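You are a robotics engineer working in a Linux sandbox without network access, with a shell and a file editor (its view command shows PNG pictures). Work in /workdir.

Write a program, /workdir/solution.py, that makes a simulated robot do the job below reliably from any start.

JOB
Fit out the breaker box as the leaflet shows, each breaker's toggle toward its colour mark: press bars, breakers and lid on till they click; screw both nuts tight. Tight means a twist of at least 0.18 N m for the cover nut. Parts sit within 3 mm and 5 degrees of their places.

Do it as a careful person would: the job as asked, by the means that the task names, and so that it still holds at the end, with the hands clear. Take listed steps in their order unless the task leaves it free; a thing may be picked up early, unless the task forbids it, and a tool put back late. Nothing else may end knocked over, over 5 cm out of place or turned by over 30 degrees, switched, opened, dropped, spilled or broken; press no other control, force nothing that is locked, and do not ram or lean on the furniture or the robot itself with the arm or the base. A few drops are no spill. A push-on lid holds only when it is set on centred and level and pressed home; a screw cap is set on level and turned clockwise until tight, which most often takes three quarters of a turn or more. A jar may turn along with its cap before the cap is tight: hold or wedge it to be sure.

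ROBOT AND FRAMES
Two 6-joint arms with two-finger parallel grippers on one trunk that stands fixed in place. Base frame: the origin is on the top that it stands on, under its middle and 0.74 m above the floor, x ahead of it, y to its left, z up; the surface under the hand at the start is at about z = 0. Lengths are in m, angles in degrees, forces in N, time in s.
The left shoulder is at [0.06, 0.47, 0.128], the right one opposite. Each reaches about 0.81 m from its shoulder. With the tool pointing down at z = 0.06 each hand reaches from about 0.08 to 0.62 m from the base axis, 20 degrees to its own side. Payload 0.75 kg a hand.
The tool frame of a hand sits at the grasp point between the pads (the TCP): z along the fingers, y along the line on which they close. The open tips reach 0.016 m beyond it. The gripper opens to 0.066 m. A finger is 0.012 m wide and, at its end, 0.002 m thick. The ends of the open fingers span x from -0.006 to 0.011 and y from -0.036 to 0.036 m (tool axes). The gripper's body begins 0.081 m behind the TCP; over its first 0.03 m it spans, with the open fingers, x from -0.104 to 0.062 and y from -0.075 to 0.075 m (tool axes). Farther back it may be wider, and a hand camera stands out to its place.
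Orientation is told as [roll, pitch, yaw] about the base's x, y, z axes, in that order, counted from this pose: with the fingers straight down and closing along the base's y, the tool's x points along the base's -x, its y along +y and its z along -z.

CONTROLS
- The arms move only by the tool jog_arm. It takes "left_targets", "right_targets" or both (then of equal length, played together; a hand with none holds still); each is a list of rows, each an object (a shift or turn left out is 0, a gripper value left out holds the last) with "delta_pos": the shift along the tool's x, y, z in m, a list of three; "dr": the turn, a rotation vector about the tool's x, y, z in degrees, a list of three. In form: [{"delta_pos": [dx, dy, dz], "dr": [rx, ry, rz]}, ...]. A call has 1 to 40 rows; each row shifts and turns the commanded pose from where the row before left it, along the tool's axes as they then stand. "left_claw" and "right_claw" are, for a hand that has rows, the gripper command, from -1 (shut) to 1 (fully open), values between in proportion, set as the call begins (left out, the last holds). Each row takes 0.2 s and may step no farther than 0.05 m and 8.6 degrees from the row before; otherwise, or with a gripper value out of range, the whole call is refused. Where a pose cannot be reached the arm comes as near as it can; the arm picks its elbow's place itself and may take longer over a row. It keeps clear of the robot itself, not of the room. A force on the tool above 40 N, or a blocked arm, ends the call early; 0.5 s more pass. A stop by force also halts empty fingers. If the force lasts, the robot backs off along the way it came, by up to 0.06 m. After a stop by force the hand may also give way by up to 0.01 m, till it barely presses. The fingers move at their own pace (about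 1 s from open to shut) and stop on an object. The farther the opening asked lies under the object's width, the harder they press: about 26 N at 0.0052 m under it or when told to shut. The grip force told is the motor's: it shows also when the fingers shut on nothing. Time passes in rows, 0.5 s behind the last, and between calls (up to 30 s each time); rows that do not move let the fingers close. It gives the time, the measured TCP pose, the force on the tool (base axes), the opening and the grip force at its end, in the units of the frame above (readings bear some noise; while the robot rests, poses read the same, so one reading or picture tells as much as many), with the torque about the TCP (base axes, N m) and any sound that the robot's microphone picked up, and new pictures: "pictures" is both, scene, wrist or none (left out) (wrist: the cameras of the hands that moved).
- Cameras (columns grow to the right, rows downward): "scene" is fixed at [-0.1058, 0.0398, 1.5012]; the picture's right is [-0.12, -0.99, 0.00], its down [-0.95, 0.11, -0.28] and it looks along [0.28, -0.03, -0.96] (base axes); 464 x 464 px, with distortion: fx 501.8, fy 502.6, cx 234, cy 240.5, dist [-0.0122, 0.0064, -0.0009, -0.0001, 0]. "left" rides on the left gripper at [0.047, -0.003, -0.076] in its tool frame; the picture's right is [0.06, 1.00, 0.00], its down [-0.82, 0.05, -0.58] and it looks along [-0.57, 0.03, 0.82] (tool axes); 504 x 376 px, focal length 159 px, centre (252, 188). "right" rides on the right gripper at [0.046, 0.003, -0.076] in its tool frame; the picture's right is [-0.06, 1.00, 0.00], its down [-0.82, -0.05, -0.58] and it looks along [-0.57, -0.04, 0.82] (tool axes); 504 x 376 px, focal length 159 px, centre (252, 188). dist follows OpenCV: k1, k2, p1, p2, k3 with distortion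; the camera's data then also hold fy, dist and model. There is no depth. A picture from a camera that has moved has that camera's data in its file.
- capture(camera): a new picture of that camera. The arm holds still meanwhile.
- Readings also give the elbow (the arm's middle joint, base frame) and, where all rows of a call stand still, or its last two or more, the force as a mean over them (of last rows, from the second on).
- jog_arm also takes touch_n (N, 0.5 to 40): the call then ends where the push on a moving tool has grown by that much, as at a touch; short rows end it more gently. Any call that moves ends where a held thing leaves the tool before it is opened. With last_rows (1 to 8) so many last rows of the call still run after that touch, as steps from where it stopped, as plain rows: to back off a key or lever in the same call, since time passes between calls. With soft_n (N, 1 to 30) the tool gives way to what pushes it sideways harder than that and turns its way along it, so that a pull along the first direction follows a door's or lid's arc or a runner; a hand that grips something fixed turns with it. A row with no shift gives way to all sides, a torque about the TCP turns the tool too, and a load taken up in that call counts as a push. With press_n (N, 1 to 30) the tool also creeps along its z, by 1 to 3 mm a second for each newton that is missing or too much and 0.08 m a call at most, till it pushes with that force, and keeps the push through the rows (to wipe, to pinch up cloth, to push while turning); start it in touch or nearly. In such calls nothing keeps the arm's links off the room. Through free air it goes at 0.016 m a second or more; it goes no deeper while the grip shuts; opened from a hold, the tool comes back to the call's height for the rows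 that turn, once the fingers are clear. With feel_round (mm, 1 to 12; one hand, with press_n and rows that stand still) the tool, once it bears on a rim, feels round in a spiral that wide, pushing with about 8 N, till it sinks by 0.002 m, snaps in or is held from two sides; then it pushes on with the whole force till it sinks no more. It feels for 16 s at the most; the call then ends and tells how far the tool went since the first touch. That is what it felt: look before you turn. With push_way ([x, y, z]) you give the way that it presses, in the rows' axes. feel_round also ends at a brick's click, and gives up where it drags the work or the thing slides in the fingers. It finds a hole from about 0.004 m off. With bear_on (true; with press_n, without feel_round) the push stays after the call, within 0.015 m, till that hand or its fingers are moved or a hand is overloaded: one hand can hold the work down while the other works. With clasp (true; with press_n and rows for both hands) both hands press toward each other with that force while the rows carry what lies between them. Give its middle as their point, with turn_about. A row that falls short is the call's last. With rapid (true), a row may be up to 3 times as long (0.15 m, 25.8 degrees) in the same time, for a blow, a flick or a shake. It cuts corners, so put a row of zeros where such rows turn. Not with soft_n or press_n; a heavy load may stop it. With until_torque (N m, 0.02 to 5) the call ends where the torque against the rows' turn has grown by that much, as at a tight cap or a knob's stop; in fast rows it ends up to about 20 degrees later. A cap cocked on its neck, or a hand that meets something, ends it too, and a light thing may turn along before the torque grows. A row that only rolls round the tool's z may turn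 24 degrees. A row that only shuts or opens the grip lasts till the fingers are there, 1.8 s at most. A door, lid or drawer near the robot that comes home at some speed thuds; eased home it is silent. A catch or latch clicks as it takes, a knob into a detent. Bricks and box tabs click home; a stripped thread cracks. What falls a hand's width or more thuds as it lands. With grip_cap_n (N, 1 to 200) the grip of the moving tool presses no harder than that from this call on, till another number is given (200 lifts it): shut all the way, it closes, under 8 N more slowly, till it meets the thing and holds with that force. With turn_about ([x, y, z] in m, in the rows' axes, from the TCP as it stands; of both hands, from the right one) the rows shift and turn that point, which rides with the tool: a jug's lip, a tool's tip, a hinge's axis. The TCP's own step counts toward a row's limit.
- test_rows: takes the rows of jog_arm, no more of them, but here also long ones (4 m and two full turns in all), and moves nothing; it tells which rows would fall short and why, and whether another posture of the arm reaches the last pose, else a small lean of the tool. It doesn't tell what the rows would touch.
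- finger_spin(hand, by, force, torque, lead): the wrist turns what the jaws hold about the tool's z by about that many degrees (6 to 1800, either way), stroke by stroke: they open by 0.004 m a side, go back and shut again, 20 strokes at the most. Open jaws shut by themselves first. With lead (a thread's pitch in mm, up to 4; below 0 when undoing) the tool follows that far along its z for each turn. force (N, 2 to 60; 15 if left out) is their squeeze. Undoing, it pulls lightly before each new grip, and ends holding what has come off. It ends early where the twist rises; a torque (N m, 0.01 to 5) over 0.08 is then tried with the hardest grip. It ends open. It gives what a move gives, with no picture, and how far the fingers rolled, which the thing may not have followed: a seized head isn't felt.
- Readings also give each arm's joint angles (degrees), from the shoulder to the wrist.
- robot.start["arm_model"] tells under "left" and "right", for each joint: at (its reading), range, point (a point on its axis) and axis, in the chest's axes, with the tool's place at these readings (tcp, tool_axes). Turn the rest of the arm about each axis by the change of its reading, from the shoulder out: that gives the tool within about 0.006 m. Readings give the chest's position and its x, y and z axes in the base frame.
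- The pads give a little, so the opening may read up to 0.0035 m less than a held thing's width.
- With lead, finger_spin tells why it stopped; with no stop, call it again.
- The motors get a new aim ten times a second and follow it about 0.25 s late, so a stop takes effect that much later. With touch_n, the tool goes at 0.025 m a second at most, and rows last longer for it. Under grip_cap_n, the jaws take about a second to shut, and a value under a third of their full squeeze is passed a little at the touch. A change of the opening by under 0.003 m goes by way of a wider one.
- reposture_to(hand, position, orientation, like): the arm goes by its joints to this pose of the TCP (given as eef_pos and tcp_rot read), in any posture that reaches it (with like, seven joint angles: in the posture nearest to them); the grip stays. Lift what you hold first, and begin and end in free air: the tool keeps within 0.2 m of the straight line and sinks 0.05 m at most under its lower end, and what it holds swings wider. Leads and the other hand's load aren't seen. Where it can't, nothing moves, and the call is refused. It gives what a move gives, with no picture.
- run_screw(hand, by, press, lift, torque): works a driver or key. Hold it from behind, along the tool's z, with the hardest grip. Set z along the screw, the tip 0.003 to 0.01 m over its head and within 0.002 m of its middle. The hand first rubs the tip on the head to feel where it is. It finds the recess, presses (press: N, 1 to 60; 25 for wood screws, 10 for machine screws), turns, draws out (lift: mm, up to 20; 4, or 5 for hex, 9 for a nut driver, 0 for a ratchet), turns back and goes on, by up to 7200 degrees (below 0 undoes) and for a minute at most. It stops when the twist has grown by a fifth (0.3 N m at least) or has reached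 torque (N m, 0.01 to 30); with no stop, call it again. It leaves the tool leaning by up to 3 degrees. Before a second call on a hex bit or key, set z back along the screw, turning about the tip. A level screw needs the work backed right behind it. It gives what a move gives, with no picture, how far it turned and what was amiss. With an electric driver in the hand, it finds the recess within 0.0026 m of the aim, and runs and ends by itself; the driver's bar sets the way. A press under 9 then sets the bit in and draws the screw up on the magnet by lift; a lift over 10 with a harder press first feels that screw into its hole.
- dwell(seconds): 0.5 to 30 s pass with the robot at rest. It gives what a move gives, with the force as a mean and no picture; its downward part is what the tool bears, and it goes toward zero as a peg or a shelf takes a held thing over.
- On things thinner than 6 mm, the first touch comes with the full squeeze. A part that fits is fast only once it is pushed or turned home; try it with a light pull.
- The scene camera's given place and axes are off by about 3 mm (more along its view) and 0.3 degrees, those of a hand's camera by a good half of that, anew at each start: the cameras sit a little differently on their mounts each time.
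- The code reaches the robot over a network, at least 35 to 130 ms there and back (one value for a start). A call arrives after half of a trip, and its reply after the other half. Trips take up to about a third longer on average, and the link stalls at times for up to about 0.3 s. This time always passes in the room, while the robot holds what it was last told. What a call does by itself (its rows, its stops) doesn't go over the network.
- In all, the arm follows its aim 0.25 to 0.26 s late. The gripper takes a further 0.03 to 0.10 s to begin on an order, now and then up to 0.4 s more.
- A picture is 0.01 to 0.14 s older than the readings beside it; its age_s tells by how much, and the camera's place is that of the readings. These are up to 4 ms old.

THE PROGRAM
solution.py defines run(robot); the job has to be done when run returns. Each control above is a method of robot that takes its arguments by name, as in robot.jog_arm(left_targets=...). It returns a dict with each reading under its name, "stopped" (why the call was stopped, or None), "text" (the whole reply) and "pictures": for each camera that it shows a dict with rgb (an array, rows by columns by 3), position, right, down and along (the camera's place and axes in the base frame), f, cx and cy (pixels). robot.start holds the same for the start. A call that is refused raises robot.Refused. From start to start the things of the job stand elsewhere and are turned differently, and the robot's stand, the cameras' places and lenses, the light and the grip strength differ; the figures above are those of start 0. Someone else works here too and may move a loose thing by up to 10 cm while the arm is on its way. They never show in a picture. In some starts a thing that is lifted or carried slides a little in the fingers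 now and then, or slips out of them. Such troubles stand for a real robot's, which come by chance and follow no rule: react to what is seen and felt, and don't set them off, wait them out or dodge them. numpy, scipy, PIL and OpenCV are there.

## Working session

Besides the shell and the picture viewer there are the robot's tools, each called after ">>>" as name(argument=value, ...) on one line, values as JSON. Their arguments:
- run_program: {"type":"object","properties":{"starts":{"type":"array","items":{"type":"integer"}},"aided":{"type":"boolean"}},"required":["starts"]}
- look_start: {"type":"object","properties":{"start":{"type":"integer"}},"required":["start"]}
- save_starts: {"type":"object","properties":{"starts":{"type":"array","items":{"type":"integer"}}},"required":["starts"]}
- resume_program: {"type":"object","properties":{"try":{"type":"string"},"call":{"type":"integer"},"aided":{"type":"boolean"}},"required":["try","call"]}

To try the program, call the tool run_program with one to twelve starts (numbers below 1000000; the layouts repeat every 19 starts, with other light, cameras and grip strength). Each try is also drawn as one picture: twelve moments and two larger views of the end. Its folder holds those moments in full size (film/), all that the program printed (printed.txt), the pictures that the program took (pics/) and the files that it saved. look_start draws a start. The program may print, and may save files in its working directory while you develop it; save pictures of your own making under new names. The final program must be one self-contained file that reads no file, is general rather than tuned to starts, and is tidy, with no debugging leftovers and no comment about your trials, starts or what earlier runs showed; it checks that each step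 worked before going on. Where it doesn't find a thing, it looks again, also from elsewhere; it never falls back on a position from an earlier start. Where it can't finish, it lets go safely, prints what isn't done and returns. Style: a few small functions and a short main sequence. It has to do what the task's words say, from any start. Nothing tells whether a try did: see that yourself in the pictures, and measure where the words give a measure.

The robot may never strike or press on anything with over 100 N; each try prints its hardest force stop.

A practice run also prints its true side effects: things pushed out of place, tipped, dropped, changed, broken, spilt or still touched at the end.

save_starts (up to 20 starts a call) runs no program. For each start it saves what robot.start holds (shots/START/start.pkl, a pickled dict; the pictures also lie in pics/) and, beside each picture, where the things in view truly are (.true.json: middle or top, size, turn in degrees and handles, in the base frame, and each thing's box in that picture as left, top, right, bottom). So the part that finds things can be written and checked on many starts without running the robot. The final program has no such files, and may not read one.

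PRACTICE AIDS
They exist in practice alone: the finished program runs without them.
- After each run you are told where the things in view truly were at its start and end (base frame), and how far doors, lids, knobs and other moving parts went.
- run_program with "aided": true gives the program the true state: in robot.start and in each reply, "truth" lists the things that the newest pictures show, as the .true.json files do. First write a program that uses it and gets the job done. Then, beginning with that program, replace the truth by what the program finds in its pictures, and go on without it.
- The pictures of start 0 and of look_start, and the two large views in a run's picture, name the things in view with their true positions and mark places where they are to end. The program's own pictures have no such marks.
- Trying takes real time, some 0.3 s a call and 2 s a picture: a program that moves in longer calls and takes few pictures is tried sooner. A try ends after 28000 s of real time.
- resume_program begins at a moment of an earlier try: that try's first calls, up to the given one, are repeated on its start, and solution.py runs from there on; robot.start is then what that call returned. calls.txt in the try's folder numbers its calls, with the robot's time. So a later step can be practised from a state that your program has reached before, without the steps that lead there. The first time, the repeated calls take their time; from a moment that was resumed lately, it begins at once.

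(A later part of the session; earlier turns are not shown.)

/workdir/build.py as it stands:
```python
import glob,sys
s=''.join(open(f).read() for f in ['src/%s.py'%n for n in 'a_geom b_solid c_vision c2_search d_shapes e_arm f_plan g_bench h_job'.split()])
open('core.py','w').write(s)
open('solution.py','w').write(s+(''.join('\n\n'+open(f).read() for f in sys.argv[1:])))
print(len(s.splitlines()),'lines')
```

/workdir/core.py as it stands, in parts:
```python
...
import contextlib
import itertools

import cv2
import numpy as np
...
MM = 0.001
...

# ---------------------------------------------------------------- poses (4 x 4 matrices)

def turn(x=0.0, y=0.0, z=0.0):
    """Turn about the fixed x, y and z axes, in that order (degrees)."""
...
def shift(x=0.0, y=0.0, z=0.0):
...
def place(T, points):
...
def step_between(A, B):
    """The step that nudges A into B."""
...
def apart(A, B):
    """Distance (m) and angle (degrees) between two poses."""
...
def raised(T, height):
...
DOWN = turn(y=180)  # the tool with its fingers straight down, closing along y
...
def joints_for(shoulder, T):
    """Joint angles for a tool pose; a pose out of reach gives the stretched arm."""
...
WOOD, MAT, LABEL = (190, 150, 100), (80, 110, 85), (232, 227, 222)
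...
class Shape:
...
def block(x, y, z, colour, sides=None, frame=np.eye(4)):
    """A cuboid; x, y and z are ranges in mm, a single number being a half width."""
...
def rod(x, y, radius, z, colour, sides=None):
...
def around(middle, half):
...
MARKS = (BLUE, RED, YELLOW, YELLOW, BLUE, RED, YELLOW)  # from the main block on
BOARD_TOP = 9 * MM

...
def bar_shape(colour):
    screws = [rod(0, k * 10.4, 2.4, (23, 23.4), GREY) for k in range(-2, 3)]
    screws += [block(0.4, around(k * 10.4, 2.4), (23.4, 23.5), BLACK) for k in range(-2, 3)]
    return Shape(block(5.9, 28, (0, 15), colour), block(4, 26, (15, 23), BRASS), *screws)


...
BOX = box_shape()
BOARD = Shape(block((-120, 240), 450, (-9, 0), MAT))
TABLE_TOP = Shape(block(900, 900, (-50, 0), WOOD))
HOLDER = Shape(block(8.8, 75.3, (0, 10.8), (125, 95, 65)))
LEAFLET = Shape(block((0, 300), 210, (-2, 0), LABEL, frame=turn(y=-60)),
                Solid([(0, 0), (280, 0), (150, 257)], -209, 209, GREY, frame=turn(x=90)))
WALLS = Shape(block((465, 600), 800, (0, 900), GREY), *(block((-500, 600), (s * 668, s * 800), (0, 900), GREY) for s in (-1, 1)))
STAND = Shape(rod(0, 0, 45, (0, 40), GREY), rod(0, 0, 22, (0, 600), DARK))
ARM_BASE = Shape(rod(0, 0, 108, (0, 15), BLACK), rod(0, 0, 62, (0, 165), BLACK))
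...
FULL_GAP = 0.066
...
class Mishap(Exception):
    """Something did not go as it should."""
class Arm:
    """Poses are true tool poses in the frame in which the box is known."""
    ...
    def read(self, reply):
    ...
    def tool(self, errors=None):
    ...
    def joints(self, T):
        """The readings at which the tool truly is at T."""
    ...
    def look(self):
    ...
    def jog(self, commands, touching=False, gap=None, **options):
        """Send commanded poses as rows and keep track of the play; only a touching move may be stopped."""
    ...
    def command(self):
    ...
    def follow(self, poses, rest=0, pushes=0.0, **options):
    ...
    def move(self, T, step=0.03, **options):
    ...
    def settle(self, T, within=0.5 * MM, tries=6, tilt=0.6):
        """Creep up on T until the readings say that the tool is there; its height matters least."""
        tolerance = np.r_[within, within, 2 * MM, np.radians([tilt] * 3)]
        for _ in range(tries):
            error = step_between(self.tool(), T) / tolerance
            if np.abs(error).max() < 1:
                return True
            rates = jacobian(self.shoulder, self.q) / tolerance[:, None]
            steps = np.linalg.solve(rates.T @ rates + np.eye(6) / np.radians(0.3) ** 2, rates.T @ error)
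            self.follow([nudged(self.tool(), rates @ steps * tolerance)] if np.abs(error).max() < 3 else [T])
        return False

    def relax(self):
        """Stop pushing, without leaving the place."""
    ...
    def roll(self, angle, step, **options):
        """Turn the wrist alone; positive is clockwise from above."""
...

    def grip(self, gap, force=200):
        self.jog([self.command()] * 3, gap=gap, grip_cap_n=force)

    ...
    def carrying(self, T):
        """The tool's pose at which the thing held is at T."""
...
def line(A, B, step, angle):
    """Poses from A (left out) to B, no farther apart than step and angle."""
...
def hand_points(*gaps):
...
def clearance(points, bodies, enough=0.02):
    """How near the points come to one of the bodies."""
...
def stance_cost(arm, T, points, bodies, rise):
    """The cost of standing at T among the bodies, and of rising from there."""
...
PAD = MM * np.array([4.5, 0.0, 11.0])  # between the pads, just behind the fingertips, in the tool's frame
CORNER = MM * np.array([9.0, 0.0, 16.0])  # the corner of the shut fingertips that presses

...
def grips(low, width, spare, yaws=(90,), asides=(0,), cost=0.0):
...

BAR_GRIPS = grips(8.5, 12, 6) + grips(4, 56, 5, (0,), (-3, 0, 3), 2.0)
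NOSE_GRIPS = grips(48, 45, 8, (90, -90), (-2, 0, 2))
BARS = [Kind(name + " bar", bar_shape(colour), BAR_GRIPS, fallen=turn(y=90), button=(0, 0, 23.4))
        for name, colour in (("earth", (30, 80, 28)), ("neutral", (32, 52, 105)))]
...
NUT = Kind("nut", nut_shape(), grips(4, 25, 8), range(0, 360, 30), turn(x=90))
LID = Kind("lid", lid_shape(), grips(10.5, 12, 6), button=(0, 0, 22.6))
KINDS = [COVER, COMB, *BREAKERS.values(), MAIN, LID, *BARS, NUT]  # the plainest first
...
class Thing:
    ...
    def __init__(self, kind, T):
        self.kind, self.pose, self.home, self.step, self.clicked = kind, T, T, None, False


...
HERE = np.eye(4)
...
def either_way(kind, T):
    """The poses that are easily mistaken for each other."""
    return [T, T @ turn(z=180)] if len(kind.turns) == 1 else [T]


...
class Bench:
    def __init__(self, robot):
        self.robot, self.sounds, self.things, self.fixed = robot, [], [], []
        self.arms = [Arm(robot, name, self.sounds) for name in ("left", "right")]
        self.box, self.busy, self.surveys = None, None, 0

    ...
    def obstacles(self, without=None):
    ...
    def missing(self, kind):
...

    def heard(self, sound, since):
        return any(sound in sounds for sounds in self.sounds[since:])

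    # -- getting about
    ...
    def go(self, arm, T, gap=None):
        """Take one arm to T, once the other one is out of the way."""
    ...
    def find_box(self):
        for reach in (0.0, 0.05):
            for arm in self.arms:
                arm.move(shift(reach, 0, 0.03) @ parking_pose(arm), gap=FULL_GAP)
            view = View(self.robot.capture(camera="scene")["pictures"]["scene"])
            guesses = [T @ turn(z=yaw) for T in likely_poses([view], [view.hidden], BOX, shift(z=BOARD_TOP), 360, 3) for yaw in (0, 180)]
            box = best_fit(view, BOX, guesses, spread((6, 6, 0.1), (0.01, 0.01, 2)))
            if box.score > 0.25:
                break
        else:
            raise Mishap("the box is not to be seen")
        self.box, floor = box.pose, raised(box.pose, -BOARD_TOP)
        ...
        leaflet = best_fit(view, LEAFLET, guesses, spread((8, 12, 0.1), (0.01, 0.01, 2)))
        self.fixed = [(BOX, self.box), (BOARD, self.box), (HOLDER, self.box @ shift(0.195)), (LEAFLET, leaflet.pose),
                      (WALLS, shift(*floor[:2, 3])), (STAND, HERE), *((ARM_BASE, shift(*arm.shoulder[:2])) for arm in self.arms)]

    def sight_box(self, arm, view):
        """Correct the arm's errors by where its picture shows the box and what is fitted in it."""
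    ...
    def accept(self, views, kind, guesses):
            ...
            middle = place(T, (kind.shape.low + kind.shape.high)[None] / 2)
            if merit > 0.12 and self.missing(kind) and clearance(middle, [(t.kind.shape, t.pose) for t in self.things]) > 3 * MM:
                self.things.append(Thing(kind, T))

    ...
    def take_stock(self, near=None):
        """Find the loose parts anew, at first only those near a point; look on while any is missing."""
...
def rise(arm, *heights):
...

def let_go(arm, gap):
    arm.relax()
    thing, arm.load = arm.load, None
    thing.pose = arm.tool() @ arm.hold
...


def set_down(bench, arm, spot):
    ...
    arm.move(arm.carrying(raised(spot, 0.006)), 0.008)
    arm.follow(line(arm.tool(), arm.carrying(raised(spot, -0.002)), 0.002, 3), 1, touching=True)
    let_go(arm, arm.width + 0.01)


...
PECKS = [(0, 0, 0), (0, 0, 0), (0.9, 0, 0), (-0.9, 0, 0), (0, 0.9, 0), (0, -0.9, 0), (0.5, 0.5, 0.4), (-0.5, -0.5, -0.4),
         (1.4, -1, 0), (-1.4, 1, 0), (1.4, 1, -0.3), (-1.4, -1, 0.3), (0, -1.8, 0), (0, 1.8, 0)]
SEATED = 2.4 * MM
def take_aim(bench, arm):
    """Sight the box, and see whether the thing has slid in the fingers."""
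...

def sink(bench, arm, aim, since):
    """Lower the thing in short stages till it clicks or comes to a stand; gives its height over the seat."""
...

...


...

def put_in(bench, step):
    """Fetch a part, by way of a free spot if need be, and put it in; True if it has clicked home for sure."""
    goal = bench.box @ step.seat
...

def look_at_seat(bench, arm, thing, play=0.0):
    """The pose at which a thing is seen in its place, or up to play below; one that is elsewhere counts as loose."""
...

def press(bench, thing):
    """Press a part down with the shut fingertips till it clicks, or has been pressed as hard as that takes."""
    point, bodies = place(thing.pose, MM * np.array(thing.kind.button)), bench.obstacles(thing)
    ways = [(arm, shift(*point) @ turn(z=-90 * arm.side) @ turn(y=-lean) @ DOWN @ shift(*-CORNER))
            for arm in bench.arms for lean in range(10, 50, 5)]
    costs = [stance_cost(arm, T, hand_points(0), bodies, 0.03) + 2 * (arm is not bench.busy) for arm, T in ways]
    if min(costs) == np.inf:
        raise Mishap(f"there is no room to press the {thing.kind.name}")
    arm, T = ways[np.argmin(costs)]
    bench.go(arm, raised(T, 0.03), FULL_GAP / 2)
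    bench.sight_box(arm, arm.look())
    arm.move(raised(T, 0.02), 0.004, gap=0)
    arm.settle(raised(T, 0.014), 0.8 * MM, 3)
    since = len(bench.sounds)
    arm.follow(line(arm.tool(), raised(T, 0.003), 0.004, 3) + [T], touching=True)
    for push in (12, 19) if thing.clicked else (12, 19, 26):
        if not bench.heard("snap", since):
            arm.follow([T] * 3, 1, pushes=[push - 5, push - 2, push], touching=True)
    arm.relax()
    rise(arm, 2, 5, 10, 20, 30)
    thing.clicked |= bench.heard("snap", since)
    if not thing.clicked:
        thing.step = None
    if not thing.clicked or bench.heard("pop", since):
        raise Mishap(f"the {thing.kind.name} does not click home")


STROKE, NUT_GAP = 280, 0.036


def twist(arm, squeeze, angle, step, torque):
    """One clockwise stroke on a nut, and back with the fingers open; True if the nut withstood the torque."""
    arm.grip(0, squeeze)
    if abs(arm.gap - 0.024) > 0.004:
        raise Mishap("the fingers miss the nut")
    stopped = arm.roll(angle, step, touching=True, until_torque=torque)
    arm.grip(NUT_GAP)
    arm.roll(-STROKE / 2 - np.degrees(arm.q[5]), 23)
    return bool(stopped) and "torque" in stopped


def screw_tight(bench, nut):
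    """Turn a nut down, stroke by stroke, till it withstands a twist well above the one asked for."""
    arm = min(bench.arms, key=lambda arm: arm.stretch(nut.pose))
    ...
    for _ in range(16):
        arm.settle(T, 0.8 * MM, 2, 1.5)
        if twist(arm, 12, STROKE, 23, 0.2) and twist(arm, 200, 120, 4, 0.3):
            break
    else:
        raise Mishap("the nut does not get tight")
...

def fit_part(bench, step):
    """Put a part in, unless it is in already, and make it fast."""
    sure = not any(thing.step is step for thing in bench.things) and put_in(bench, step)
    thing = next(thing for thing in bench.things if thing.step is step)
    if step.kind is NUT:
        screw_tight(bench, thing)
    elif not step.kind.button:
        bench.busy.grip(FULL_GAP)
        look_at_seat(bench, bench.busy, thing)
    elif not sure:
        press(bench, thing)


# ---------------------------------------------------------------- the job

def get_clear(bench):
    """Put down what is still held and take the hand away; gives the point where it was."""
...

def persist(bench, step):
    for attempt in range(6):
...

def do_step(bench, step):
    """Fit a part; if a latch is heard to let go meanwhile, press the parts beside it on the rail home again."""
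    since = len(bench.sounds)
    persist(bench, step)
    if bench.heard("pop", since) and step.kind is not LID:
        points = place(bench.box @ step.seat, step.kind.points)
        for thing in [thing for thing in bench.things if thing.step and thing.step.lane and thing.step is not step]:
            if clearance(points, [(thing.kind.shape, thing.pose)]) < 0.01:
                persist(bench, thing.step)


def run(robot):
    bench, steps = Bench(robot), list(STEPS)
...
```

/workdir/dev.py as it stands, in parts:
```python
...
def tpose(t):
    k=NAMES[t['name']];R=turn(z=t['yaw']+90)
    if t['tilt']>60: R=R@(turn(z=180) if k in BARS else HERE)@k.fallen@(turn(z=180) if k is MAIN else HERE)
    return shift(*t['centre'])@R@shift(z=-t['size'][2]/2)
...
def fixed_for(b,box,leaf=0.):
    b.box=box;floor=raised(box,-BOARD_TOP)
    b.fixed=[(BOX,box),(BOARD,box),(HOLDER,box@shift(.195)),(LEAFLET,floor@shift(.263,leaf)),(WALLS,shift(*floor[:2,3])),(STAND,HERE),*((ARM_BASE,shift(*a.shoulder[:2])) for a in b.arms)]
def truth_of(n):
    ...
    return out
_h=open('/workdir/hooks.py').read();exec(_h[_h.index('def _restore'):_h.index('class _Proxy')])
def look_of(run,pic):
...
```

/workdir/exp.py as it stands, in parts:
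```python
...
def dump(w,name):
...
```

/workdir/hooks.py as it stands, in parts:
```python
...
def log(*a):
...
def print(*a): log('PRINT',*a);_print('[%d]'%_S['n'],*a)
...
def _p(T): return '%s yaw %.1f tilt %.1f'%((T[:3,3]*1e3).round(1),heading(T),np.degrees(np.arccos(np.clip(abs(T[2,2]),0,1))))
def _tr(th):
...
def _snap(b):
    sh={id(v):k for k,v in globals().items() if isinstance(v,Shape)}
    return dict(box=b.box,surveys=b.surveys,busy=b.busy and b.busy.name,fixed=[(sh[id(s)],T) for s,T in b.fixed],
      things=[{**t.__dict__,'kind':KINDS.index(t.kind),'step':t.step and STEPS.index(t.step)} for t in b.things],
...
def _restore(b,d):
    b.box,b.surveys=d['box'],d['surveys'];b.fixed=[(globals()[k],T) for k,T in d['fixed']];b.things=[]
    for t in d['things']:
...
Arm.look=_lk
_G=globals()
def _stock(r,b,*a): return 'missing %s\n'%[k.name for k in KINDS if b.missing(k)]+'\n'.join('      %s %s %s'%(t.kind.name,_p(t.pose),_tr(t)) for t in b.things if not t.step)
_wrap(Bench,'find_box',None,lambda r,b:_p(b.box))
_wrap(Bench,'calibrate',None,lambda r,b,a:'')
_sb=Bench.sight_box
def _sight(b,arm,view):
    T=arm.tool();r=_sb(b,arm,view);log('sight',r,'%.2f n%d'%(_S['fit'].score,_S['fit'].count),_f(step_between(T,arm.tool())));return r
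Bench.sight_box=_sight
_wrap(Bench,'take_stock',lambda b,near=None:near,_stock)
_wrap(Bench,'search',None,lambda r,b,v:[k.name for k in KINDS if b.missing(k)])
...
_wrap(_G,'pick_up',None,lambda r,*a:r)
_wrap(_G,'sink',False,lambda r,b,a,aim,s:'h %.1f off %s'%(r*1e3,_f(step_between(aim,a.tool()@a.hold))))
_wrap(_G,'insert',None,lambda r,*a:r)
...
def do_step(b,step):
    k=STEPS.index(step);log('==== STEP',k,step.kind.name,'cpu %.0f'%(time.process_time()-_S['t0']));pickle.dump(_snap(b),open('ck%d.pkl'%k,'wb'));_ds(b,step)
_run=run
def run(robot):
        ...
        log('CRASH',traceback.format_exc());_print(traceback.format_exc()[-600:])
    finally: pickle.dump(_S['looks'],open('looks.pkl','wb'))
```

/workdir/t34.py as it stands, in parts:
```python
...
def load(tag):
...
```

```bash
cd /workdir; python3 - <<'EOF'
def sub(f,*pairs):
    s=open(f).read()
    for a,b in zip(pairs[::2],pairs[1::2]):
        assert s.count(a)==1,(f,a,s.count(a))
        s=s.replace(a,b)
    open(f,'w').write(s)
open('ed.py','w').write('''def sub(f,*pairs):
    s=open('src/'+f+'.py').read()
    for a,b in zip(pairs[::2],pairs[1::2]):
        assert s.count(a)==1,(f,a,s.count(a))
        s=s.replace(a,b)
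    open('src/'+f+'.py','w').write(s)
def cut(f,a,b,new):
    s=open('src/'+f+'.py').read();i=s.index(a);j=s.index(b,i) if b else len(s)
    open('src/'+f+'.py','w').write(s[:i]+new+s[j:])
''')
exec(open('ed.py').read())
sub('d_shapes','''TABLE_TOP =''','''BRACKETS = Shape(*(block((i * x, i * 91.5), (j * y, j * 151.5), (0, 13), WOOD)
                   for i in (-1, 1) for j in (-1, 1) for x, y in ((85.5, 119.5), (59.5, 145.5))))
TABLE_TOP =''',
'''BOARD_TOP = 9 * MM''','''SCREW_PITCH = 10.4  # along a terminal bar
BOARD_TOP = 9 * MM''','rod(0, k * 10.4,','rod(0, k * SCREW_PITCH,','around(k * 10.4,','around(k * SCREW_PITCH,')
sub('f_plan','BAR_GRIPS = grips(8.5, 12, 6) +','BAR_GRIPS = grips(8.5, 12, 6) + grips(8.5, 12, 2.7, cost=3.0) +',
'self.kind, self.pose, self.home, self.step, self.clicked = kind, T, T, None, False','self.kind, self.pose, self.home, self.step = kind, T, T, None')
sub('g_bench','''    return [T, T @ turn(z=180)] if len(kind.turns) == 1 else [T]
''','''    if kind in BARS:
        return [T @ shift(y=k * SCREW_PITCH * MM) for k in (0, -1, 1)]
    return [T, T @ turn(z=180)] if len(kind.turns) == 1 else [T]
''',
'''[(BOX, self.box), (BOARD, self.box), (HOLDER, self.box @ shift(0.195)), (LEAFLET, leaflet.pose),
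                      (WALLS, shift(*floor[:2, 3])), (STAND, HERE), *((ARM_BASE, shift(*arm.shoulder[:2])) for arm in self.arms)]''',
'''[(BOX, self.box), (BOARD, self.box), (BRACKETS, self.box), (HOLDER, self.box @ shift(0.195)),
                      (LEAFLET, leaflet.pose), (WALLS, shift(*floor[:2, 3])), (STAND, HERE),
                      *((ARM_BASE, shift(*arm.shoulder[:2])) for arm in self.arms)]''',
'''            if merit > 0.12 and self.missing(kind) and clearance(middle, [(t.kind.shape, t.pose) for t in self.things]) > 3 * MM:
''','''            is_new = clearance(middle, [(thing.kind.shape, thing.pose) for thing in self.things]) > 3 * MM
            if merit > (0.12 if kind in BARS else 0.27) and self.missing(kind) and is_new:
''',
'''    def heard(self, sound, since):
        return any(sound in sounds for sounds in self.sounds[since:])
''','''    def clicks(self, since):
        """The sounds of latches since then: a snap as one takes, a pop as one lets go."""
        return re.findall("snap|pop", " ".join(self.sounds[since:]))

    def open_latches(self):
        """How many of the parts that have been put in are not held by their latches."""
        fitted = sum(bool(thing.step and thing.kind.button) for thing in self.things)
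        return fitted - self.clicks(0).count("snap") + self.clicks(0).count("pop") - self.miscount
''','self.box, self.busy, self.surveys = None, None, 0','self.box, self.busy, self.surveys, self.miscount = None, None, 0, 0')
sub('a_geom','import itertools\n','import itertools\nimport re\n')
sub('e_arm','''        """Creep up on T until the readings say that the tool is there; its height matters least."""
        tolerance = np.r_[within, within, 2 * MM, np.radians([tilt] * 3)]
        for _ in range(tries):
            error = step_between(self.tool(), T) / tolerance
''','''        """Creep up on T until the readings say that the tool is there, or a little below."""
        tolerance = np.r_[within, within, 2 * MM, np.radians([tilt] * 3)]
        for _ in range(tries):
            short = T[2, 3] - self.tool()[2, 3]
            aim = raised(T, -short) if 0 < short < 4 * MM else T
            error = step_between(self.tool(), aim) / tolerance
''','if np.abs(error).max() < 3 else [T])','if np.abs(error).max() < 3 else [aim])',
'''        self.jog([self.command()] * 3, gap=gap, grip_cap_n=force)''','''        self.jog([self.command()] * 3, touching=True, gap=gap)''','def grip(self, gap, force=200)','def grip(self, gap)')
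sub('h_job','''def let_go(arm, gap):
    arm.relax()
    thing''','''def let_go(arm, gap):
    thing''','''1, touching=True)
    let_go(arm, arm.width + 0.01)''','''1, touching=True)
    arm.relax()
    let_go(arm, arm.width + 0.01)''')
cut('h_job','def sink(','def put_in','''def sink(bench, arm, aim):
    """Lower the thing in short stages till it clicks or comes to a stand; gives its height over the seat."""
    def height():
        return (arm.tool() @ arm.hold)[2, 3] - aim[2, 3]

    since, latches = len(bench.sounds), arm.load.kind.button is not None
    while True:
        lower = max(height() - 7 * MM, -MM)
        T = arm.carrying(raised(aim, lower))
        arm.follow(line(arm.tool(), T, 0.0015, 3), 1, touching=True)
        for pushes, needed in (([3, 4], lambda: height() > lower + 3 * MM), ([5, 9, 12], lambda: latches and height() < SEATED),
                               ([15, 18], lambda: latches and height() < SEATED)):
            if needed() and not (latches and "snap" in bench.clicks(since)):
                arm.follow([T] * len(pushes), 1, pushes=pushes, touching=True)
        if latches and "snap" in bench.clicks(since) and height() < 2 * SEATED:
            return 0.0
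        if height() < SEATED or height() > lower + 3 * MM:
            return max(height(), SEATED * latches)


def feel_in(bench, arm, step, goal):
    """Set the thing into its place; where it is held up, lift it a little and try beside."""
    height = step.rim
    for count, (x, y, yaw) in enumerate(PECKS):
        aim = shift(x * MM, y * MM + step.aside) @ goal @ turn(z=yaw)
        over = arm.carrying(raised(aim, height + 0.0035))
        arm.move(over, 0.004)
        arm.settle(over, tries=4)
        height = sink(bench, arm, aim)
        if height < SEATED or (height < step.rim / 2 and count > 2 and not step.kind.button):
            return
        arm.relax()
        arm.move(arm.carrying(raised(aim, height + 0.007)), 0.004)
        if count % 3 == 0:
            take_aim(bench, arm)
        height = min(height, step.rim)
    raise Mishap(f"the {step.kind.name} does not go in")


def insert(bench, arm, step, goal):
    """Put the thing in; one that clicks is let go under pressure, so that the fingers do not pry it out again."""
    thing, lane = arm.load, shift(y=step.lane) @ goal
    over = raised(lane, step.kind.shape.high[2] + 0.012)
    bench.go(arm, arm.carrying(over))
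    take_aim(bench, arm)
    arm.settle(arm.carrying(raised(over, -0.004)), MM, 3)
    arm.move(arm.carrying(raised(lane, step.rim + 0.009)), 0.007)
    take_aim(bench, arm)
    feel_in(bench, arm, step, goal)
    if not step.kind.button:
        arm.relax()
    thing.step = step
    try:
        let_go(arm, arm.width + 5 * MM)
    finally:
        thing.pose = goal


''')
sub('h_job','''and put it in; True if it has clicked home for sure."""''','''and put it in."""''')
cut('h_job','def press(','    """Turn a nut down','''def press(bench, thing):
    """Press a part down with the shut fingertips till it clicks, or has been pressed as hard as that takes."""
    point, bodies = place(thing.pose, MM * np.array(thing.kind.button)), bench.obstacles(thing)
    ways = [(arm, shift(*point) @ turn(z=yaw) @ turn(y=-lean) @ DOWN @ shift(*-CORNERS[int(lean < 0)]))
            for arm in bench.arms for yaw in (-90, 90) for lean in range(-45, 50, 5) if abs(lean) >= 10]
    costs = [stance_cost(arm, T, hand_points(0), bodies, 0.03) + 2 * (arm is not bench.busy) + apart(T, arm.tool())[1] / 180
             for arm, T in ways]
    if min(costs) == np.inf:
        return
    arm, T = ways[np.argmin(costs)]
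    bench.go(arm, raised(T, 0.028), FULL_GAP / 2)
    bench.sight_box(arm, arm.look())
    arm.move(raised(T, 0.018), 0.004, gap=0)
    arm.settle(raised(T, 0.014), 0.8 * MM, 3)
    since = len(bench.sounds)
    arm.follow(line(arm.tool(), raised(T, 0.003), 0.004, 3) + [T], touching=True)
    for push in (12, 19):
        if "snap" not in bench.clicks(since):
            arm.follow([T] * 3, 1, pushes=[push - 5, push - 2, push], touching=True)
    rise(arm, 2, 6, 14, 28)


def make_fast(bench, thing):
    """Press the part and those beside it, the nearest first, while a latch is open."""
    row = [other for other in bench.things if other.step and other.step.lane and thing.kind not in (*BARS, LID)] or [thing]
    row.sort(key=lambda other: apart(other.pose, thing.pose)[0])
    if row[0] is thing and bench.clicks(0)[-1:] == ["snap"]:
        row.append(row.pop(0))
    for suspect in row * 2:
        for _ in range(5):
            if bench.open_latches() <= 0:
                return
            since = len(bench.sounds)
            press(bench, suspect)
            if bench.clicks(since)[-1:] != ["pop"]:
                break
    if bench.open_latches() > 0:
        bench.busy.grip(FULL_GAP)
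        look_at_seat(bench, bench.busy, thing)
        print(f"A latch near the {thing.kind.name} has not been heard to take again.")
        bench.miscount += bench.open_latches()


STROKE, NUT_GAP = 310, 0.04


def twist(arm, angle, step, torque):
    """One clockwise stroke on a nut, and back with the fingers open; True if the nut withstood the torque."""
    arm.grip(0)
    stopped = abs(arm.gap - 0.023) < 0.003 and arm.roll(angle, step, touching=True, until_torque=torque)
    if abs(arm.gap - 0.023) >= 0.003:
        raise Mishap("the fingers have no hold on the nut")
    arm.grip(NUT_GAP)
    arm.roll(-STROKE / 2 - np.degrees(arm.q[5]), 23)
    return bool(stopped) and "torque" in stopped


def screw_tight(bench, nut):
''')
sub('h_job','''        arm.settle(T, 0.8 * MM, 2, 1.5)
        if twist(arm, 12, STROKE, 23, 0.2) and twist(arm, 200, 120, 4, 0.3):
            break
''','''        arm.settle(T @ shift(-MM), 1.2 * MM, 2, 1.5)
        if twist(arm, STROKE, 23, 0.15):
            arm.settle(T @ shift(-3 * MM), 1.2 * MM, 3, 1.5)
            if twist(arm, 60, 4, 0.27):
                break
''')
cut('h_job','def fit_part','# -------','''def fit_part(bench, step):
    """Put a part in, unless it is in already, and make it fast."""
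    if not any(thing.step is step for thing in bench.things):
        put_in(bench, step)
    thing = next(thing for thing in bench.things if thing.step is step)
    if step.kind is NUT:
        screw_tight(bench, thing)
    elif not step.kind.button:
        bench.busy.grip(FULL_GAP)
        look_at_seat(bench, bench.busy, thing)
    make_fast(bench, thing)


''')
cut('h_job','def persist','def run','''def do_step(bench, step):
    for attempt in range(6):
        try:
            if attempt:
                bench.take_stock(get_clear(bench))
            return fit_part(bench, step)
        except Mishap as mishap:
            print(f"Mishap: {mishap}.")
    raise Mishap(f"the {step.kind.name} could not be fitted")


''')
sub('f_plan','''CORNER = MM * np.array([9.0, 0.0, 16.0])  # the corner of the shut fingertips that presses''','''CORNERS = MM * np.array([(9.0, 0.0, 16.0), (0.0, 0.0, 16.0)])  # of the shut fingertips; the lower one presses''')
EOF
python3 - <<'EOF'
s=open('/workdir/hooks.py').read()
s=s.replace("lambda r,b,a,aim,s:","lambda r,b,a,aim:").replace("return dict(box=b.box,","return dict(sounds=list(b.sounds),miscount=b.miscount,box=b.box,").replace("    b.box,b.surveys=d['box'],d['surveys'];","    b.sounds[:]=d.get('sounds',['snap']*sum(t['step'] is not None and KINDS[t['kind']].button is not None for t in d['things']));b.miscount=d.get('miscount',0);b.box,b.surveys=d['box'],d['surveys'];")
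s=s.replace("'cpu %.0f'%(time.process_time()-_S['t0']));pickle","'open',b.open_latches(),'cpu %.0f'%(time.process_time()-_S['t0']));pickle")
s=s.replace("_G=globals()\n","""_G=globals();_M=[]
_jog=Arm.jog
def _jg(s,commands,touching=False,**k):
    m=dict(n=_S['n']+1,arm=s.name,q0=s.q,play0=s.play,strain0=s.strain,cmd=np.array([joints_for(s.shoulder,c) for c in commands[-3:]]),rows=len(commands),touch=touching,load=s.load and s.load.kind.name,goal=_S.pop('goal',None),by=sys._getframe(2).f_code.co_name)
    try: return _jog(s,commands,touching,**k)
    finally: m['q1']=s.q;m['stop']=s.reply['stopped'];_M.append(m)
Arm.jog=_jg
_ca=Arm.commands_along
def _cal(s,poses,pushes): _S['goal']=s.joints(poses[-1]);return _ca(s,poses,pushes)
Arm.commands_along=_cal
""").replace("finally: pickle.dump(_S['looks'],open('looks.pkl','wb'))","finally: pickle.dump(_S['looks'],open('looks.pkl','wb'));pickle.dump(_M,open('moves.pkl','wb'))")
s=s.replace("def _stock(r,b,*a): return 'missing %s\\n'%[k.name for k in KINDS if b.missing(k)]+'\\n'.join('      %s %s %s'%(t.kind.name,_p(t.pose),_tr(t)) for t in b.things if not t.step)",
"""def _stock(r,b,*a): return 'missing %s\\n'%[k.name for k in KINDS if b.missing(k)]+'\\n'.join('      STOCK %s %s %s'%(t.kind.name,_p(t.pose),_tr(t)) for t in b.things if not t.step)
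_idf=identify
def identify(v,m,kind,g,o):
    r=_idf(v,m,kind,g,o)
    if r[0]>.1: log('ident',kind.name,'%.2f'%r[0],_p(r[1]))
    return r""")
open('/workdir/hooks.py','w').write(s)
s=open('/workdir/dev.py').read()
s=s.replace("(BOARD,box),(HOLDER,box@shift(.195)),(LEAFLET,floor@shift(.263,leaf)),","(BOARD,box),(HOLDER,box@shift(.195)),(LEAFLET,floor@shift(.263,leaf)),(BRACKETS,box),").replace("R@(turn(z=180) if k in BARS else HERE)@k.fallen","R@k.fallen")
open('/workdir/dev.py','w').write(s)
EOF
python3 build.py hooks.py; python3 -m pyflakes core.py 2>&1 | head; (python3 t31.py 17 0 > o1.txt 2>&1 & python3 t31.py 9 12 >o2.txt 2>&1; wait; cat o1.txt o2.txt)
```

```text
1506 lines
python3.13: No module named pyflakes
17 ear:r105/27.2(via 0.42 -0.31) ear:r50/17.2(via 0.46 0.08) ear:l5/2.3 neu:l0/2.0 mai:r75/9.2(via 0.51 -0.06) mai:l40/7.1(via 0.28 0.40) mai:l0/0.1 blu:r30/3.0 red:r25/2.5 yel:r20/2.1 yel:r20/1.8 blu:r15/1.6 red:r15/1.5 yel:r10/1.4 com:l20/3.5 cov:l0/1.1 nut:l0/1.2 nut:r0/1.2 lid:l0/0.3 42s []
0 ear:r5/2.2 neu:l5/2.4 mai:r15/1.1 blu:r15/1.4 red:r15/1.4 yel:r15/1.4 yel:r15/1.4 blu:r10/1.4 red:r10/1.3 yel:r10/1.3 com:r20/3.3 cov:l10/1.4 nut:r25/2.2 nut:r0/1.2 lid:l10/0.5 11s []
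9 ear:r15/3.0 neu:r0/7.5(via 0.43 -0.16) neu:r0/2.0 mai:r15/1.1 blu:r15/1.4 red:r15/1.4 yel:r15/1.4 yel:r15/1.4 blu:r10/1.4 red:r10/1.3 yel:r10/1.3 com:r20/3.3 cov:l10/1.4 nut:l5/1.2 nut:r0/1.2 lid:l10/0.5 16s []
12 ear:r10/2.6 neu:r0/2.0 mai:r20/2.9 blu:r20/1.9 red:r15/1.7 yel:r15/1.5 yel:r10/1.4 blu:r10/1.3 red:r10/1.3 yel:r10/1.2 com:l25/5.3 cov:l5/1.2 nut:r40/3.9 nut:r15/1.7 lid:l5/0.4 10s []
```

>>> run_program(starts=[19,21], aided=true)

```text
start 19: the program ran to its end; ended at 936 s after 594 calls; force stops 0; side effects: none; picture: runs/018_start19/film.png
truly, at the start (base frame, m): busbar comb middle [0.46, -0.025, 0.024], turned -90.0 degrees; breaker box cover middle [0.341, 0.36, 0.045], turned -10.0 degrees; earth terminal bar middle [0.416, -0.047, 0.021], turned -117.0 degrees; neutral terminal bar middle [0.405, 0.057, 0.021], turned 18.0 degrees; main breaker block middle [0.459, -0.467, 0.043], turned -11.0 degrees; twenty amp breaker middle [0.395, -0.24, 0.046], turned -90.0 degrees; ten amp breaker middle [0.25, -0.36, 0.046], turned -90.0 degrees; sixteen amp breaker middle [0.25, -0.24, 0.046], turned -90.0 degrees; sixteen amp breaker middle [0.395, -0.36, 0.046], turned -90.0 degrees; twenty amp breaker middle [0.25, -0.42, 0.046], turned -90.0 degrees; ten amp breaker middle [0.395, -0.3, 0.046], turned -90.0 degrees; sixteen amp breaker middle [0.25, -0.3, 0.046], turned -90.0 degrees; cover nut middle [0.485, -0.225, 0.019], turned -66.0 degrees; cover nut middle [0.169, -0.26, 0.019], turned 153.0 degrees; window lid middle [0.384, 0.186, 0.021], turned -9.0 degrees; breaker box back middle [0.265, -0.025, 0.052], turned -90.0 degrees
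truly, at the end (base frame, m): breaker box cover middle [0.263, -0.025, 0.059], turned -90.0 degrees; main breaker block middle [0.263, 0.038, 0.054], turned -90.0 degrees; twenty amp breaker middle [0.263, -0.062, 0.054], turned -90.0 degrees; ten amp breaker middle [0.263, -0.08, 0.054], turned -90.0 degrees; sixteen amp breaker middle [0.263, -0.098, 0.054], turned -90.0 degrees; sixteen amp breaker middle [0.263, -0.025, 0.054], turned -90.0 degrees; twenty amp breaker middle [0.263, 0.011, 0.054], turned -90.0 degrees; ten amp breaker middle [0.263, -0.007, 0.054], turned -90.0 degrees; sixteen amp breaker middle [0.263, -0.044, 0.054], turned -90.0 degrees; cover nut middle [0.263, -0.15, 0.09], turned 148.0 degrees; cover nut middle [0.263, 0.1, 0.09], turned 63.0 degrees; window lid middle [0.263, -0.025, 0.099], turned -90.0 degrees; breaker box back middle [0.263, -0.025, 0.052], turned -90.0 degrees; breaker box work board middle [0.324, -0.025, 0.01], turned -90.0 degrees

start 21: the program ran to its end; ended at 1990 s after 1439 calls; force stops 0; side effects: none; picture: runs/018_start21/film.png
truly, at the start (base frame, m): busbar comb middle [0.51, 0.025, 0.024], turned -90.0 degrees; breaker box cover middle [0.362, 0.44, 0.045], turned 177.0 degrees; earth terminal bar middle [0.482, -0.043, 0.021], turned 92.0 degrees; neutral terminal bar middle [0.532, 0.156, 0.021], turned -18.0 degrees; main breaker block middle [0.504, -0.408, 0.046], turned -43.0 degrees; twenty amp breaker middle [0.445, -0.19, 0.046], turned -90.0 degrees; ten amp breaker middle [0.3, -0.31, 0.046], turned -90.0 degrees; sixteen amp breaker middle [0.3, -0.19, 0.046], turned -90.0 degrees; sixteen amp breaker middle [0.445, -0.31, 0.046], turned -90.0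 degrees; twenty amp breaker middle [0.3, -0.37, 0.046], turned -90.0 degrees; ten amp breaker middle [0.445, -0.25, 0.046], turned -90.0 degrees; sixteen amp breaker middle [0.3, -0.25, 0.046], turned -90.0 degrees; cover nut middle [0.507, 0.203, 0.019], turned -90.0 degrees; cover nut middle [0.48, -0.149, 0.019], turned 41.0 degrees; window lid middle [0.375, 0.237, 0.021], turned 0.0 degrees; breaker box back middle [0.315, 0.025, 0.052], turned -90.0 degrees
truly, at the end (base frame, m): breaker box cover middle [0.312, 0.055, 0.064], turned 88.0 degrees; main breaker block middle [0.314, 0.118, 0.061], turned -92.0 degrees; twenty amp breaker middle [0.31, 0.018, 0.057], turned -92.0 degrees; ten amp breaker middle [0.31, 0.0, 0.057], turned -92.0 degrees; sixteen amp breaker middle [0.309, -0.018, 0.056], turned -92.0 degrees; sixteen amp breaker middle [0.311, 0.036, 0.058], turned -92.0 degrees; twenty amp breaker middle [0.313, 0.091, 0.06], turned -92.0 degrees; ten amp breaker middle [0.312, 0.073, 0.059], turned -92.0 degrees; sixteen amp breaker middle [0.312, 0.054, 0.059], turned -92.0 degrees; cover nut middle [0.316, 0.178, 0.1], turned -81.0 degrees; cover nut middle [0.31, 0.153, 0.107], turned -13.0 degrees; window lid middle [0.375, 0.237, 0.021], turned 0.0 degrees; breaker box back middle [0.312, 0.055, 0.057], turned -92.0 degrees; breaker box work board middle [0.375, 0.025, 0.01], turned -90.0 degrees
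[706] Mishap: the nut does not sit in its place.
[741] Mishap: the nut is no longer held as it was.
[999] Mishap: the nut does not go in.
[1211] Mishap: the nut does not go in.
[1309] Mishap: the nut does not sit in its place.
[1436] Mishap: the nut is no longer held as it was.
[1436] Stopped: the nut could not be fitted. Not done: nut, nut, lid.
```

```bash
cd /workdir; python3 lg.py 018_start19 0 900 'STEP|PRINT|plan|sink|look_at_seat|HEARD|STOPPED|search|> press' '> (look|sea|take)' | cut -c1-150
```

```text
[69 116] < search [] cpu 58.6
[69 116] ==== STEP 0 earth bar open 0 cpu 64
[69 116] < plan earth bar right cost 2.8 lean 5 w 12 final True from [417.2 -45.6 5.5] yaw -26.6 tilt 2.7 to [198.1 27.7 13] yaw 0.5 tilt 0.0
[92 176] r 3 [198.1 33.6 38.3] F [2 3 17] Tz -0.07 gap 10.8 HEARD snap
[92 176] < sink h 0.0 off [0.1 0.7 1] [0.4 -0.1 -0.1]
[94 179] ==== STEP 1 neutral bar open 0 cpu 66
[94 179] < plan neutral bar left cost 3.6 lean 5 w 12 final True from [411.3 61.4 3.9] yaw 108.3 tilt 2.6 to [198.9 -72.3 13] yaw -179.5 tilt 0.0
[114 212] l 4 [196.4 -79.7 38.9] F [-0 5 12] Tz 0.0 gap 10.8 HEARD snap
[114 212] < sink h 0.0 off [0.7 -1.2 -0.4] [-0.3 -0.2 0]
[116 215] ==== STEP 2 main block open 0 cpu 68
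[116 215] < plan main block right cost 1.2 lean 15 w 45 final True from [463.3 -459.3 7.6] yaw 79.3 tilt 7.6 to [266 41.9 16.4] yaw 0.5 tilt 0.0
[140 250] r 4 [264.3 34.2 78] F [1 2 15] Tz -0.13 gap 44.5 HEARD snap
[140 250] < sink h 0.0 off [0.1 1.3 0.9] [0.3 -0.3 0]
[142 252] ==== STEP 3 blue breaker open 0 cpu 69
[142 252] < plan blue breaker right cost 1.4 lean 15 w 45 final True from [253.8 -418.1 10.1] yaw 0.4 tilt 0.5 to [266.2 14.6 16.4] yaw 0.5 tilt 0.0
[160 280] r 6 [264.6 12.2 78.9] F [1 3 14] Tz 0.0 gap 44.2 HEARD snap
[160 280] < sink h 0.0 off [0.4 1.4 0.5] [0.3 0.3 -0.1]
[162 283] ==== STEP 4 red breaker open 0 cpu 71
[162 283] < plan red breaker right cost 1.4 lean 15 w 45 final True from [398.7 -297.4 9.4] yaw 0.4 tilt 0.2 to [266.4 -3.6 16.4] yaw 0.5 tilt 0.0
[181 308] r 5 [265.1 -4.9 79.6] F [3 5 15] Tz 0.24 gap 44.2 HEARD snap
[181 308] < sink h 0.0 off [0.3 2 0.1] [0.4 -0.1 0.1]
[183 311] ==== STEP 5 yellow breaker open 0 cpu 73
[183 311] < plan yellow breaker right cost 1.4 lean 15 w 45 final True from [399.5 -356.8 8.7] yaw 0.4 tilt 0.2 to [266.5 -21.8 16.4] yaw 0.5 tilt 0.0
[202 337] r 5 [265 -22.4 79.3] F [-1 0 12] Tz 0.0 gap 44.2 HEARD snap
[202 337] < sink h 0.0 off [0.1 1.4 0.2] [0.2 0.1 -0.1]
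[204 340] ==== STEP 6 yellow breaker open 0 cpu 75
[204 340] < plan yellow breaker right cost 1.4 lean 15 w 45 final True from [253.9 -297.4 9.9] yaw 0.4 tilt 0.2 to [266.7 -40 16.4] yaw 0.5 tilt 0.0
[227 368] < sink h 2.4 off [-0.1 -1 -0.1] [-0.1 0.1 -0]
[236 377] r 4 [264.5 -42.4 78.6] F [-3 -4 6] Tz -0.12 gap 44.2 HEARD snap
[236 377] < sink h 0.0 off [-0.5 0.9 0.1] [0.2 0 0.1]
[238 380] r 5 [266 -43.7 118.5] F [-2 -0 -4] Tz 0.01 gap 50.2 HEARD pop
[238 380] > press yellow breaker
[245 387] r 4 [274.8 -35.7 100.7] F [1 2 9] Tz -0.05 gap 0.0 HEARD snap
[246 389] ==== STEP 7 blue breaker open 0 cpu 78
[246 389] < plan blue breaker right cost 1.4 lean 15 w 45 final True from [398.4 -236 7.5] yaw -179.5 tilt 0.1 to [266.8 -58.2 16.4] yaw 0.5 tilt 0.0
[248 396] < plan blue breaker right cost 1.4 lean 15 w 45 final True from [397.9 -236.3 8.6] yaw 0.3 tilt 0.2 to [266.8 -58.2 16.4] yaw 0.5 tilt 0.0
[267 423] r 6 [265.5 -61.2 79.9] F [3 3 8] Tz 0.05 gap 44.2 HEARD snap
[267 423] < sink h 0.0 off [0.2 0.8 0.3] [0.4 -0.2 -0.1]
[269 426] ==== STEP 8 red breaker open 0 cpu 81
[269 426] < plan red breaker right cost 1.4 lean 10 w 45 final True from [254.3 -357.5 9.3] yaw 0.5 tilt 0.1 to [266.9 -76.4 16.4] yaw 0.5 tilt 0.0
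[289 455] r 5 [267.3 -86.2 78.7] F [0 -2 11] Tz -0.03 gap 44.2 HEARD snap
[289 455] < sink h 0.0 off [0 1.3 -0.1] [0.1 0 -0]
[291 458] ==== STEP 9 yellow breaker open 0 cpu 83
[291 458] < plan yellow breaker right cost 1.3 lean 10 w 45 final True from [253 -236.9 8.4] yaw 0.6 tilt 0.1 to [267.1 -94.6 16.4] yaw 0.5 tilt 0.0
[312 481] r 1 [267.4 -104.1 100.7] F [0 -0 -6] Tz 0.0 gap 44.2 HEARD pop
[317 489] r 4 [267.3 -104.4 78.5] F [-2 -3 2] Tz -0.06 gap 44.2 HEARD snap
[317 489] < sink h 0.0 off [0.1 -0.1 0] [0.1 0 0.2]
[319 492] > press red breaker
[327 501] r 4 [268.9 -85 93.8] F [-0 -3 16] Tz -0.04 gap 0.0 HEARD snap
[328 502] ==== STEP 10 comb open 0 cpu 85
[328 502] < plan comb right cost 7.7 lean 20 w 6 final True from [462 -21.4 8.6] yaw -179.6 tilt 0.0 to [306.5 -21.5 50] yaw -179.5 tilt 0.0 cpu 1.3
[350 528] < sink h 2.2 off [0.5 1.3 2.2] [0.3 -0.1 -0.2]
[357 536] < look_at_seat 0.42 [0.5 0.4 0.1] [0.1 -0.3 0] | true-est [-0.5 -3.5 1.5] yaw 0 tilt 0
[357 536] ==== STEP 11 cover open 0 cpu 88
[357 536] < plan cover left cost 1.4 lean 10 w 52 final True from [340.7 363.3 8.7] yaw -99.8 tilt 0.4 to [266.5 -21.8 22.5] yaw -179.5 tilt 0.0
[385 580] < sink h 1.5 off [-0.2 1.3 1.5] [0.1 -0.2 0]
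[390 585] < look_at_seat 0.93 [-0.3 1.1 0] [0 0.2 0] | true-est [-1.5 -2.2 0.2] yaw 0 tilt 0
[390 585] ==== STEP 12 nut open 0 cpu 92
[390 585] < plan nut right cost 2.1 lean 25 w 25 final True from [172 -257.1 9.1] yaw 60.2 tilt 4.1 to [265.5 103.2 86.6] yaw -29.5 tilt 0.0 cpu 1.0
[417 623] < sink h 0.1 off [0.5 1.6 0.1] [-0.1 -0 0.1]
[423 636] < look_at_seat 0.60 [-0.2 1.2 -2.1] [-0.6 0.4 -0] | true-est [-1.5 -4.2 0.4] yaw 173 tilt 0
[438 666] l 14 {'until_torque': 0.15} [262.4 99.8 96.8] F [1 -0 -2] Tz -0.02 gap 24.7 STOPPED stopped in row 14 (left hand): the torque grew by the am
[466 721] l 14 {'until_torque': 0.15} [264.5 100.4 100.2] F [-1 0 -0] Tz -0.17 gap 24.7 STOPPED stopped in row 14 (left hand): the torque grew by the 
[471 730] l 16 {'until_torque': 0.27} [264.7 103.4 99.4] F [-1 1 -0] Tz -0.11 gap 23.8 STOPPED stopped in row 5 (left hand): the torque grew by the am
[476 736] < look_at_seat 0.55 [0.3 0.5 -5.7] [-0.3 -0.3 0.1] | true-est [-0.5 -2.2 -5.6] yaw 153 tilt 0
[476 736] ==== STEP 13 nut open 0 cpu 95
[476 736] < plan nut right cost 7.5 lean 5 w 25 final True from [488.2 -220.6 6.5] yaw -29.6 tilt 1.8 to [267.5 -146.8 86.6] yaw -149.5 tilt 0.0 cpu 2
[501 771] < sink h 0.5 off [0.1 -1 0.5] [-0.2 -0 -0.1]
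[507 784] < look_at_seat 0.58 [-0.2 -0.5 0.1] [0.4 -0.4 0.1] | true-est [-3.5 -2.2 0.4] yaw -97 tilt 0
[519 806] r 14 {'until_torque': 0.15} [267.8 -148.3 97.3] F [0 -2 -0] Tz -0.11 gap 23.0 STOPPED stopped in row 10 (right hand): the torque grew by the
[554 879] r 14 {'until_torque': 0.15} [267.5 -147.5 101.1] F [-0 1 -0] Tz -0.18 gap 23.4 STOPPED stopped in row 5 (right hand): the torque grew by the
[559 885] r 16 {'until_torque': 0.27} [266.1 -149.9 100.3] F [-0 -1 0] Tz -0.17 gap 23.4 STOPPED stopped in row 3 (right hand): the torque grew by the
[564 890] < look_at_seat 0.53 [0.1 -0.3 -5] [0.6 -0 0.1] | true-est [-4.5 -3.2 -5.6] yaw -122 tilt 0
[564 890] ==== STEP 14 lid open 0 cpu 100
[564 890] < plan lid left cost 0.5 lean 5 w 12 final True from [384.7 189.7 9] yaw -98.6 tilt 0.3 to [266.5 -21.8 87.9] yaw -179.5 tilt 0.0
[591 928] l 3 [262.4 -28.5 115.3] F [-1 4 16] Tz 0.03 gap 10.9 HEARD snap
[591 928] < sink h 0.0 off [-0.4 0.4 0.1] [0 -0.1 0]
```

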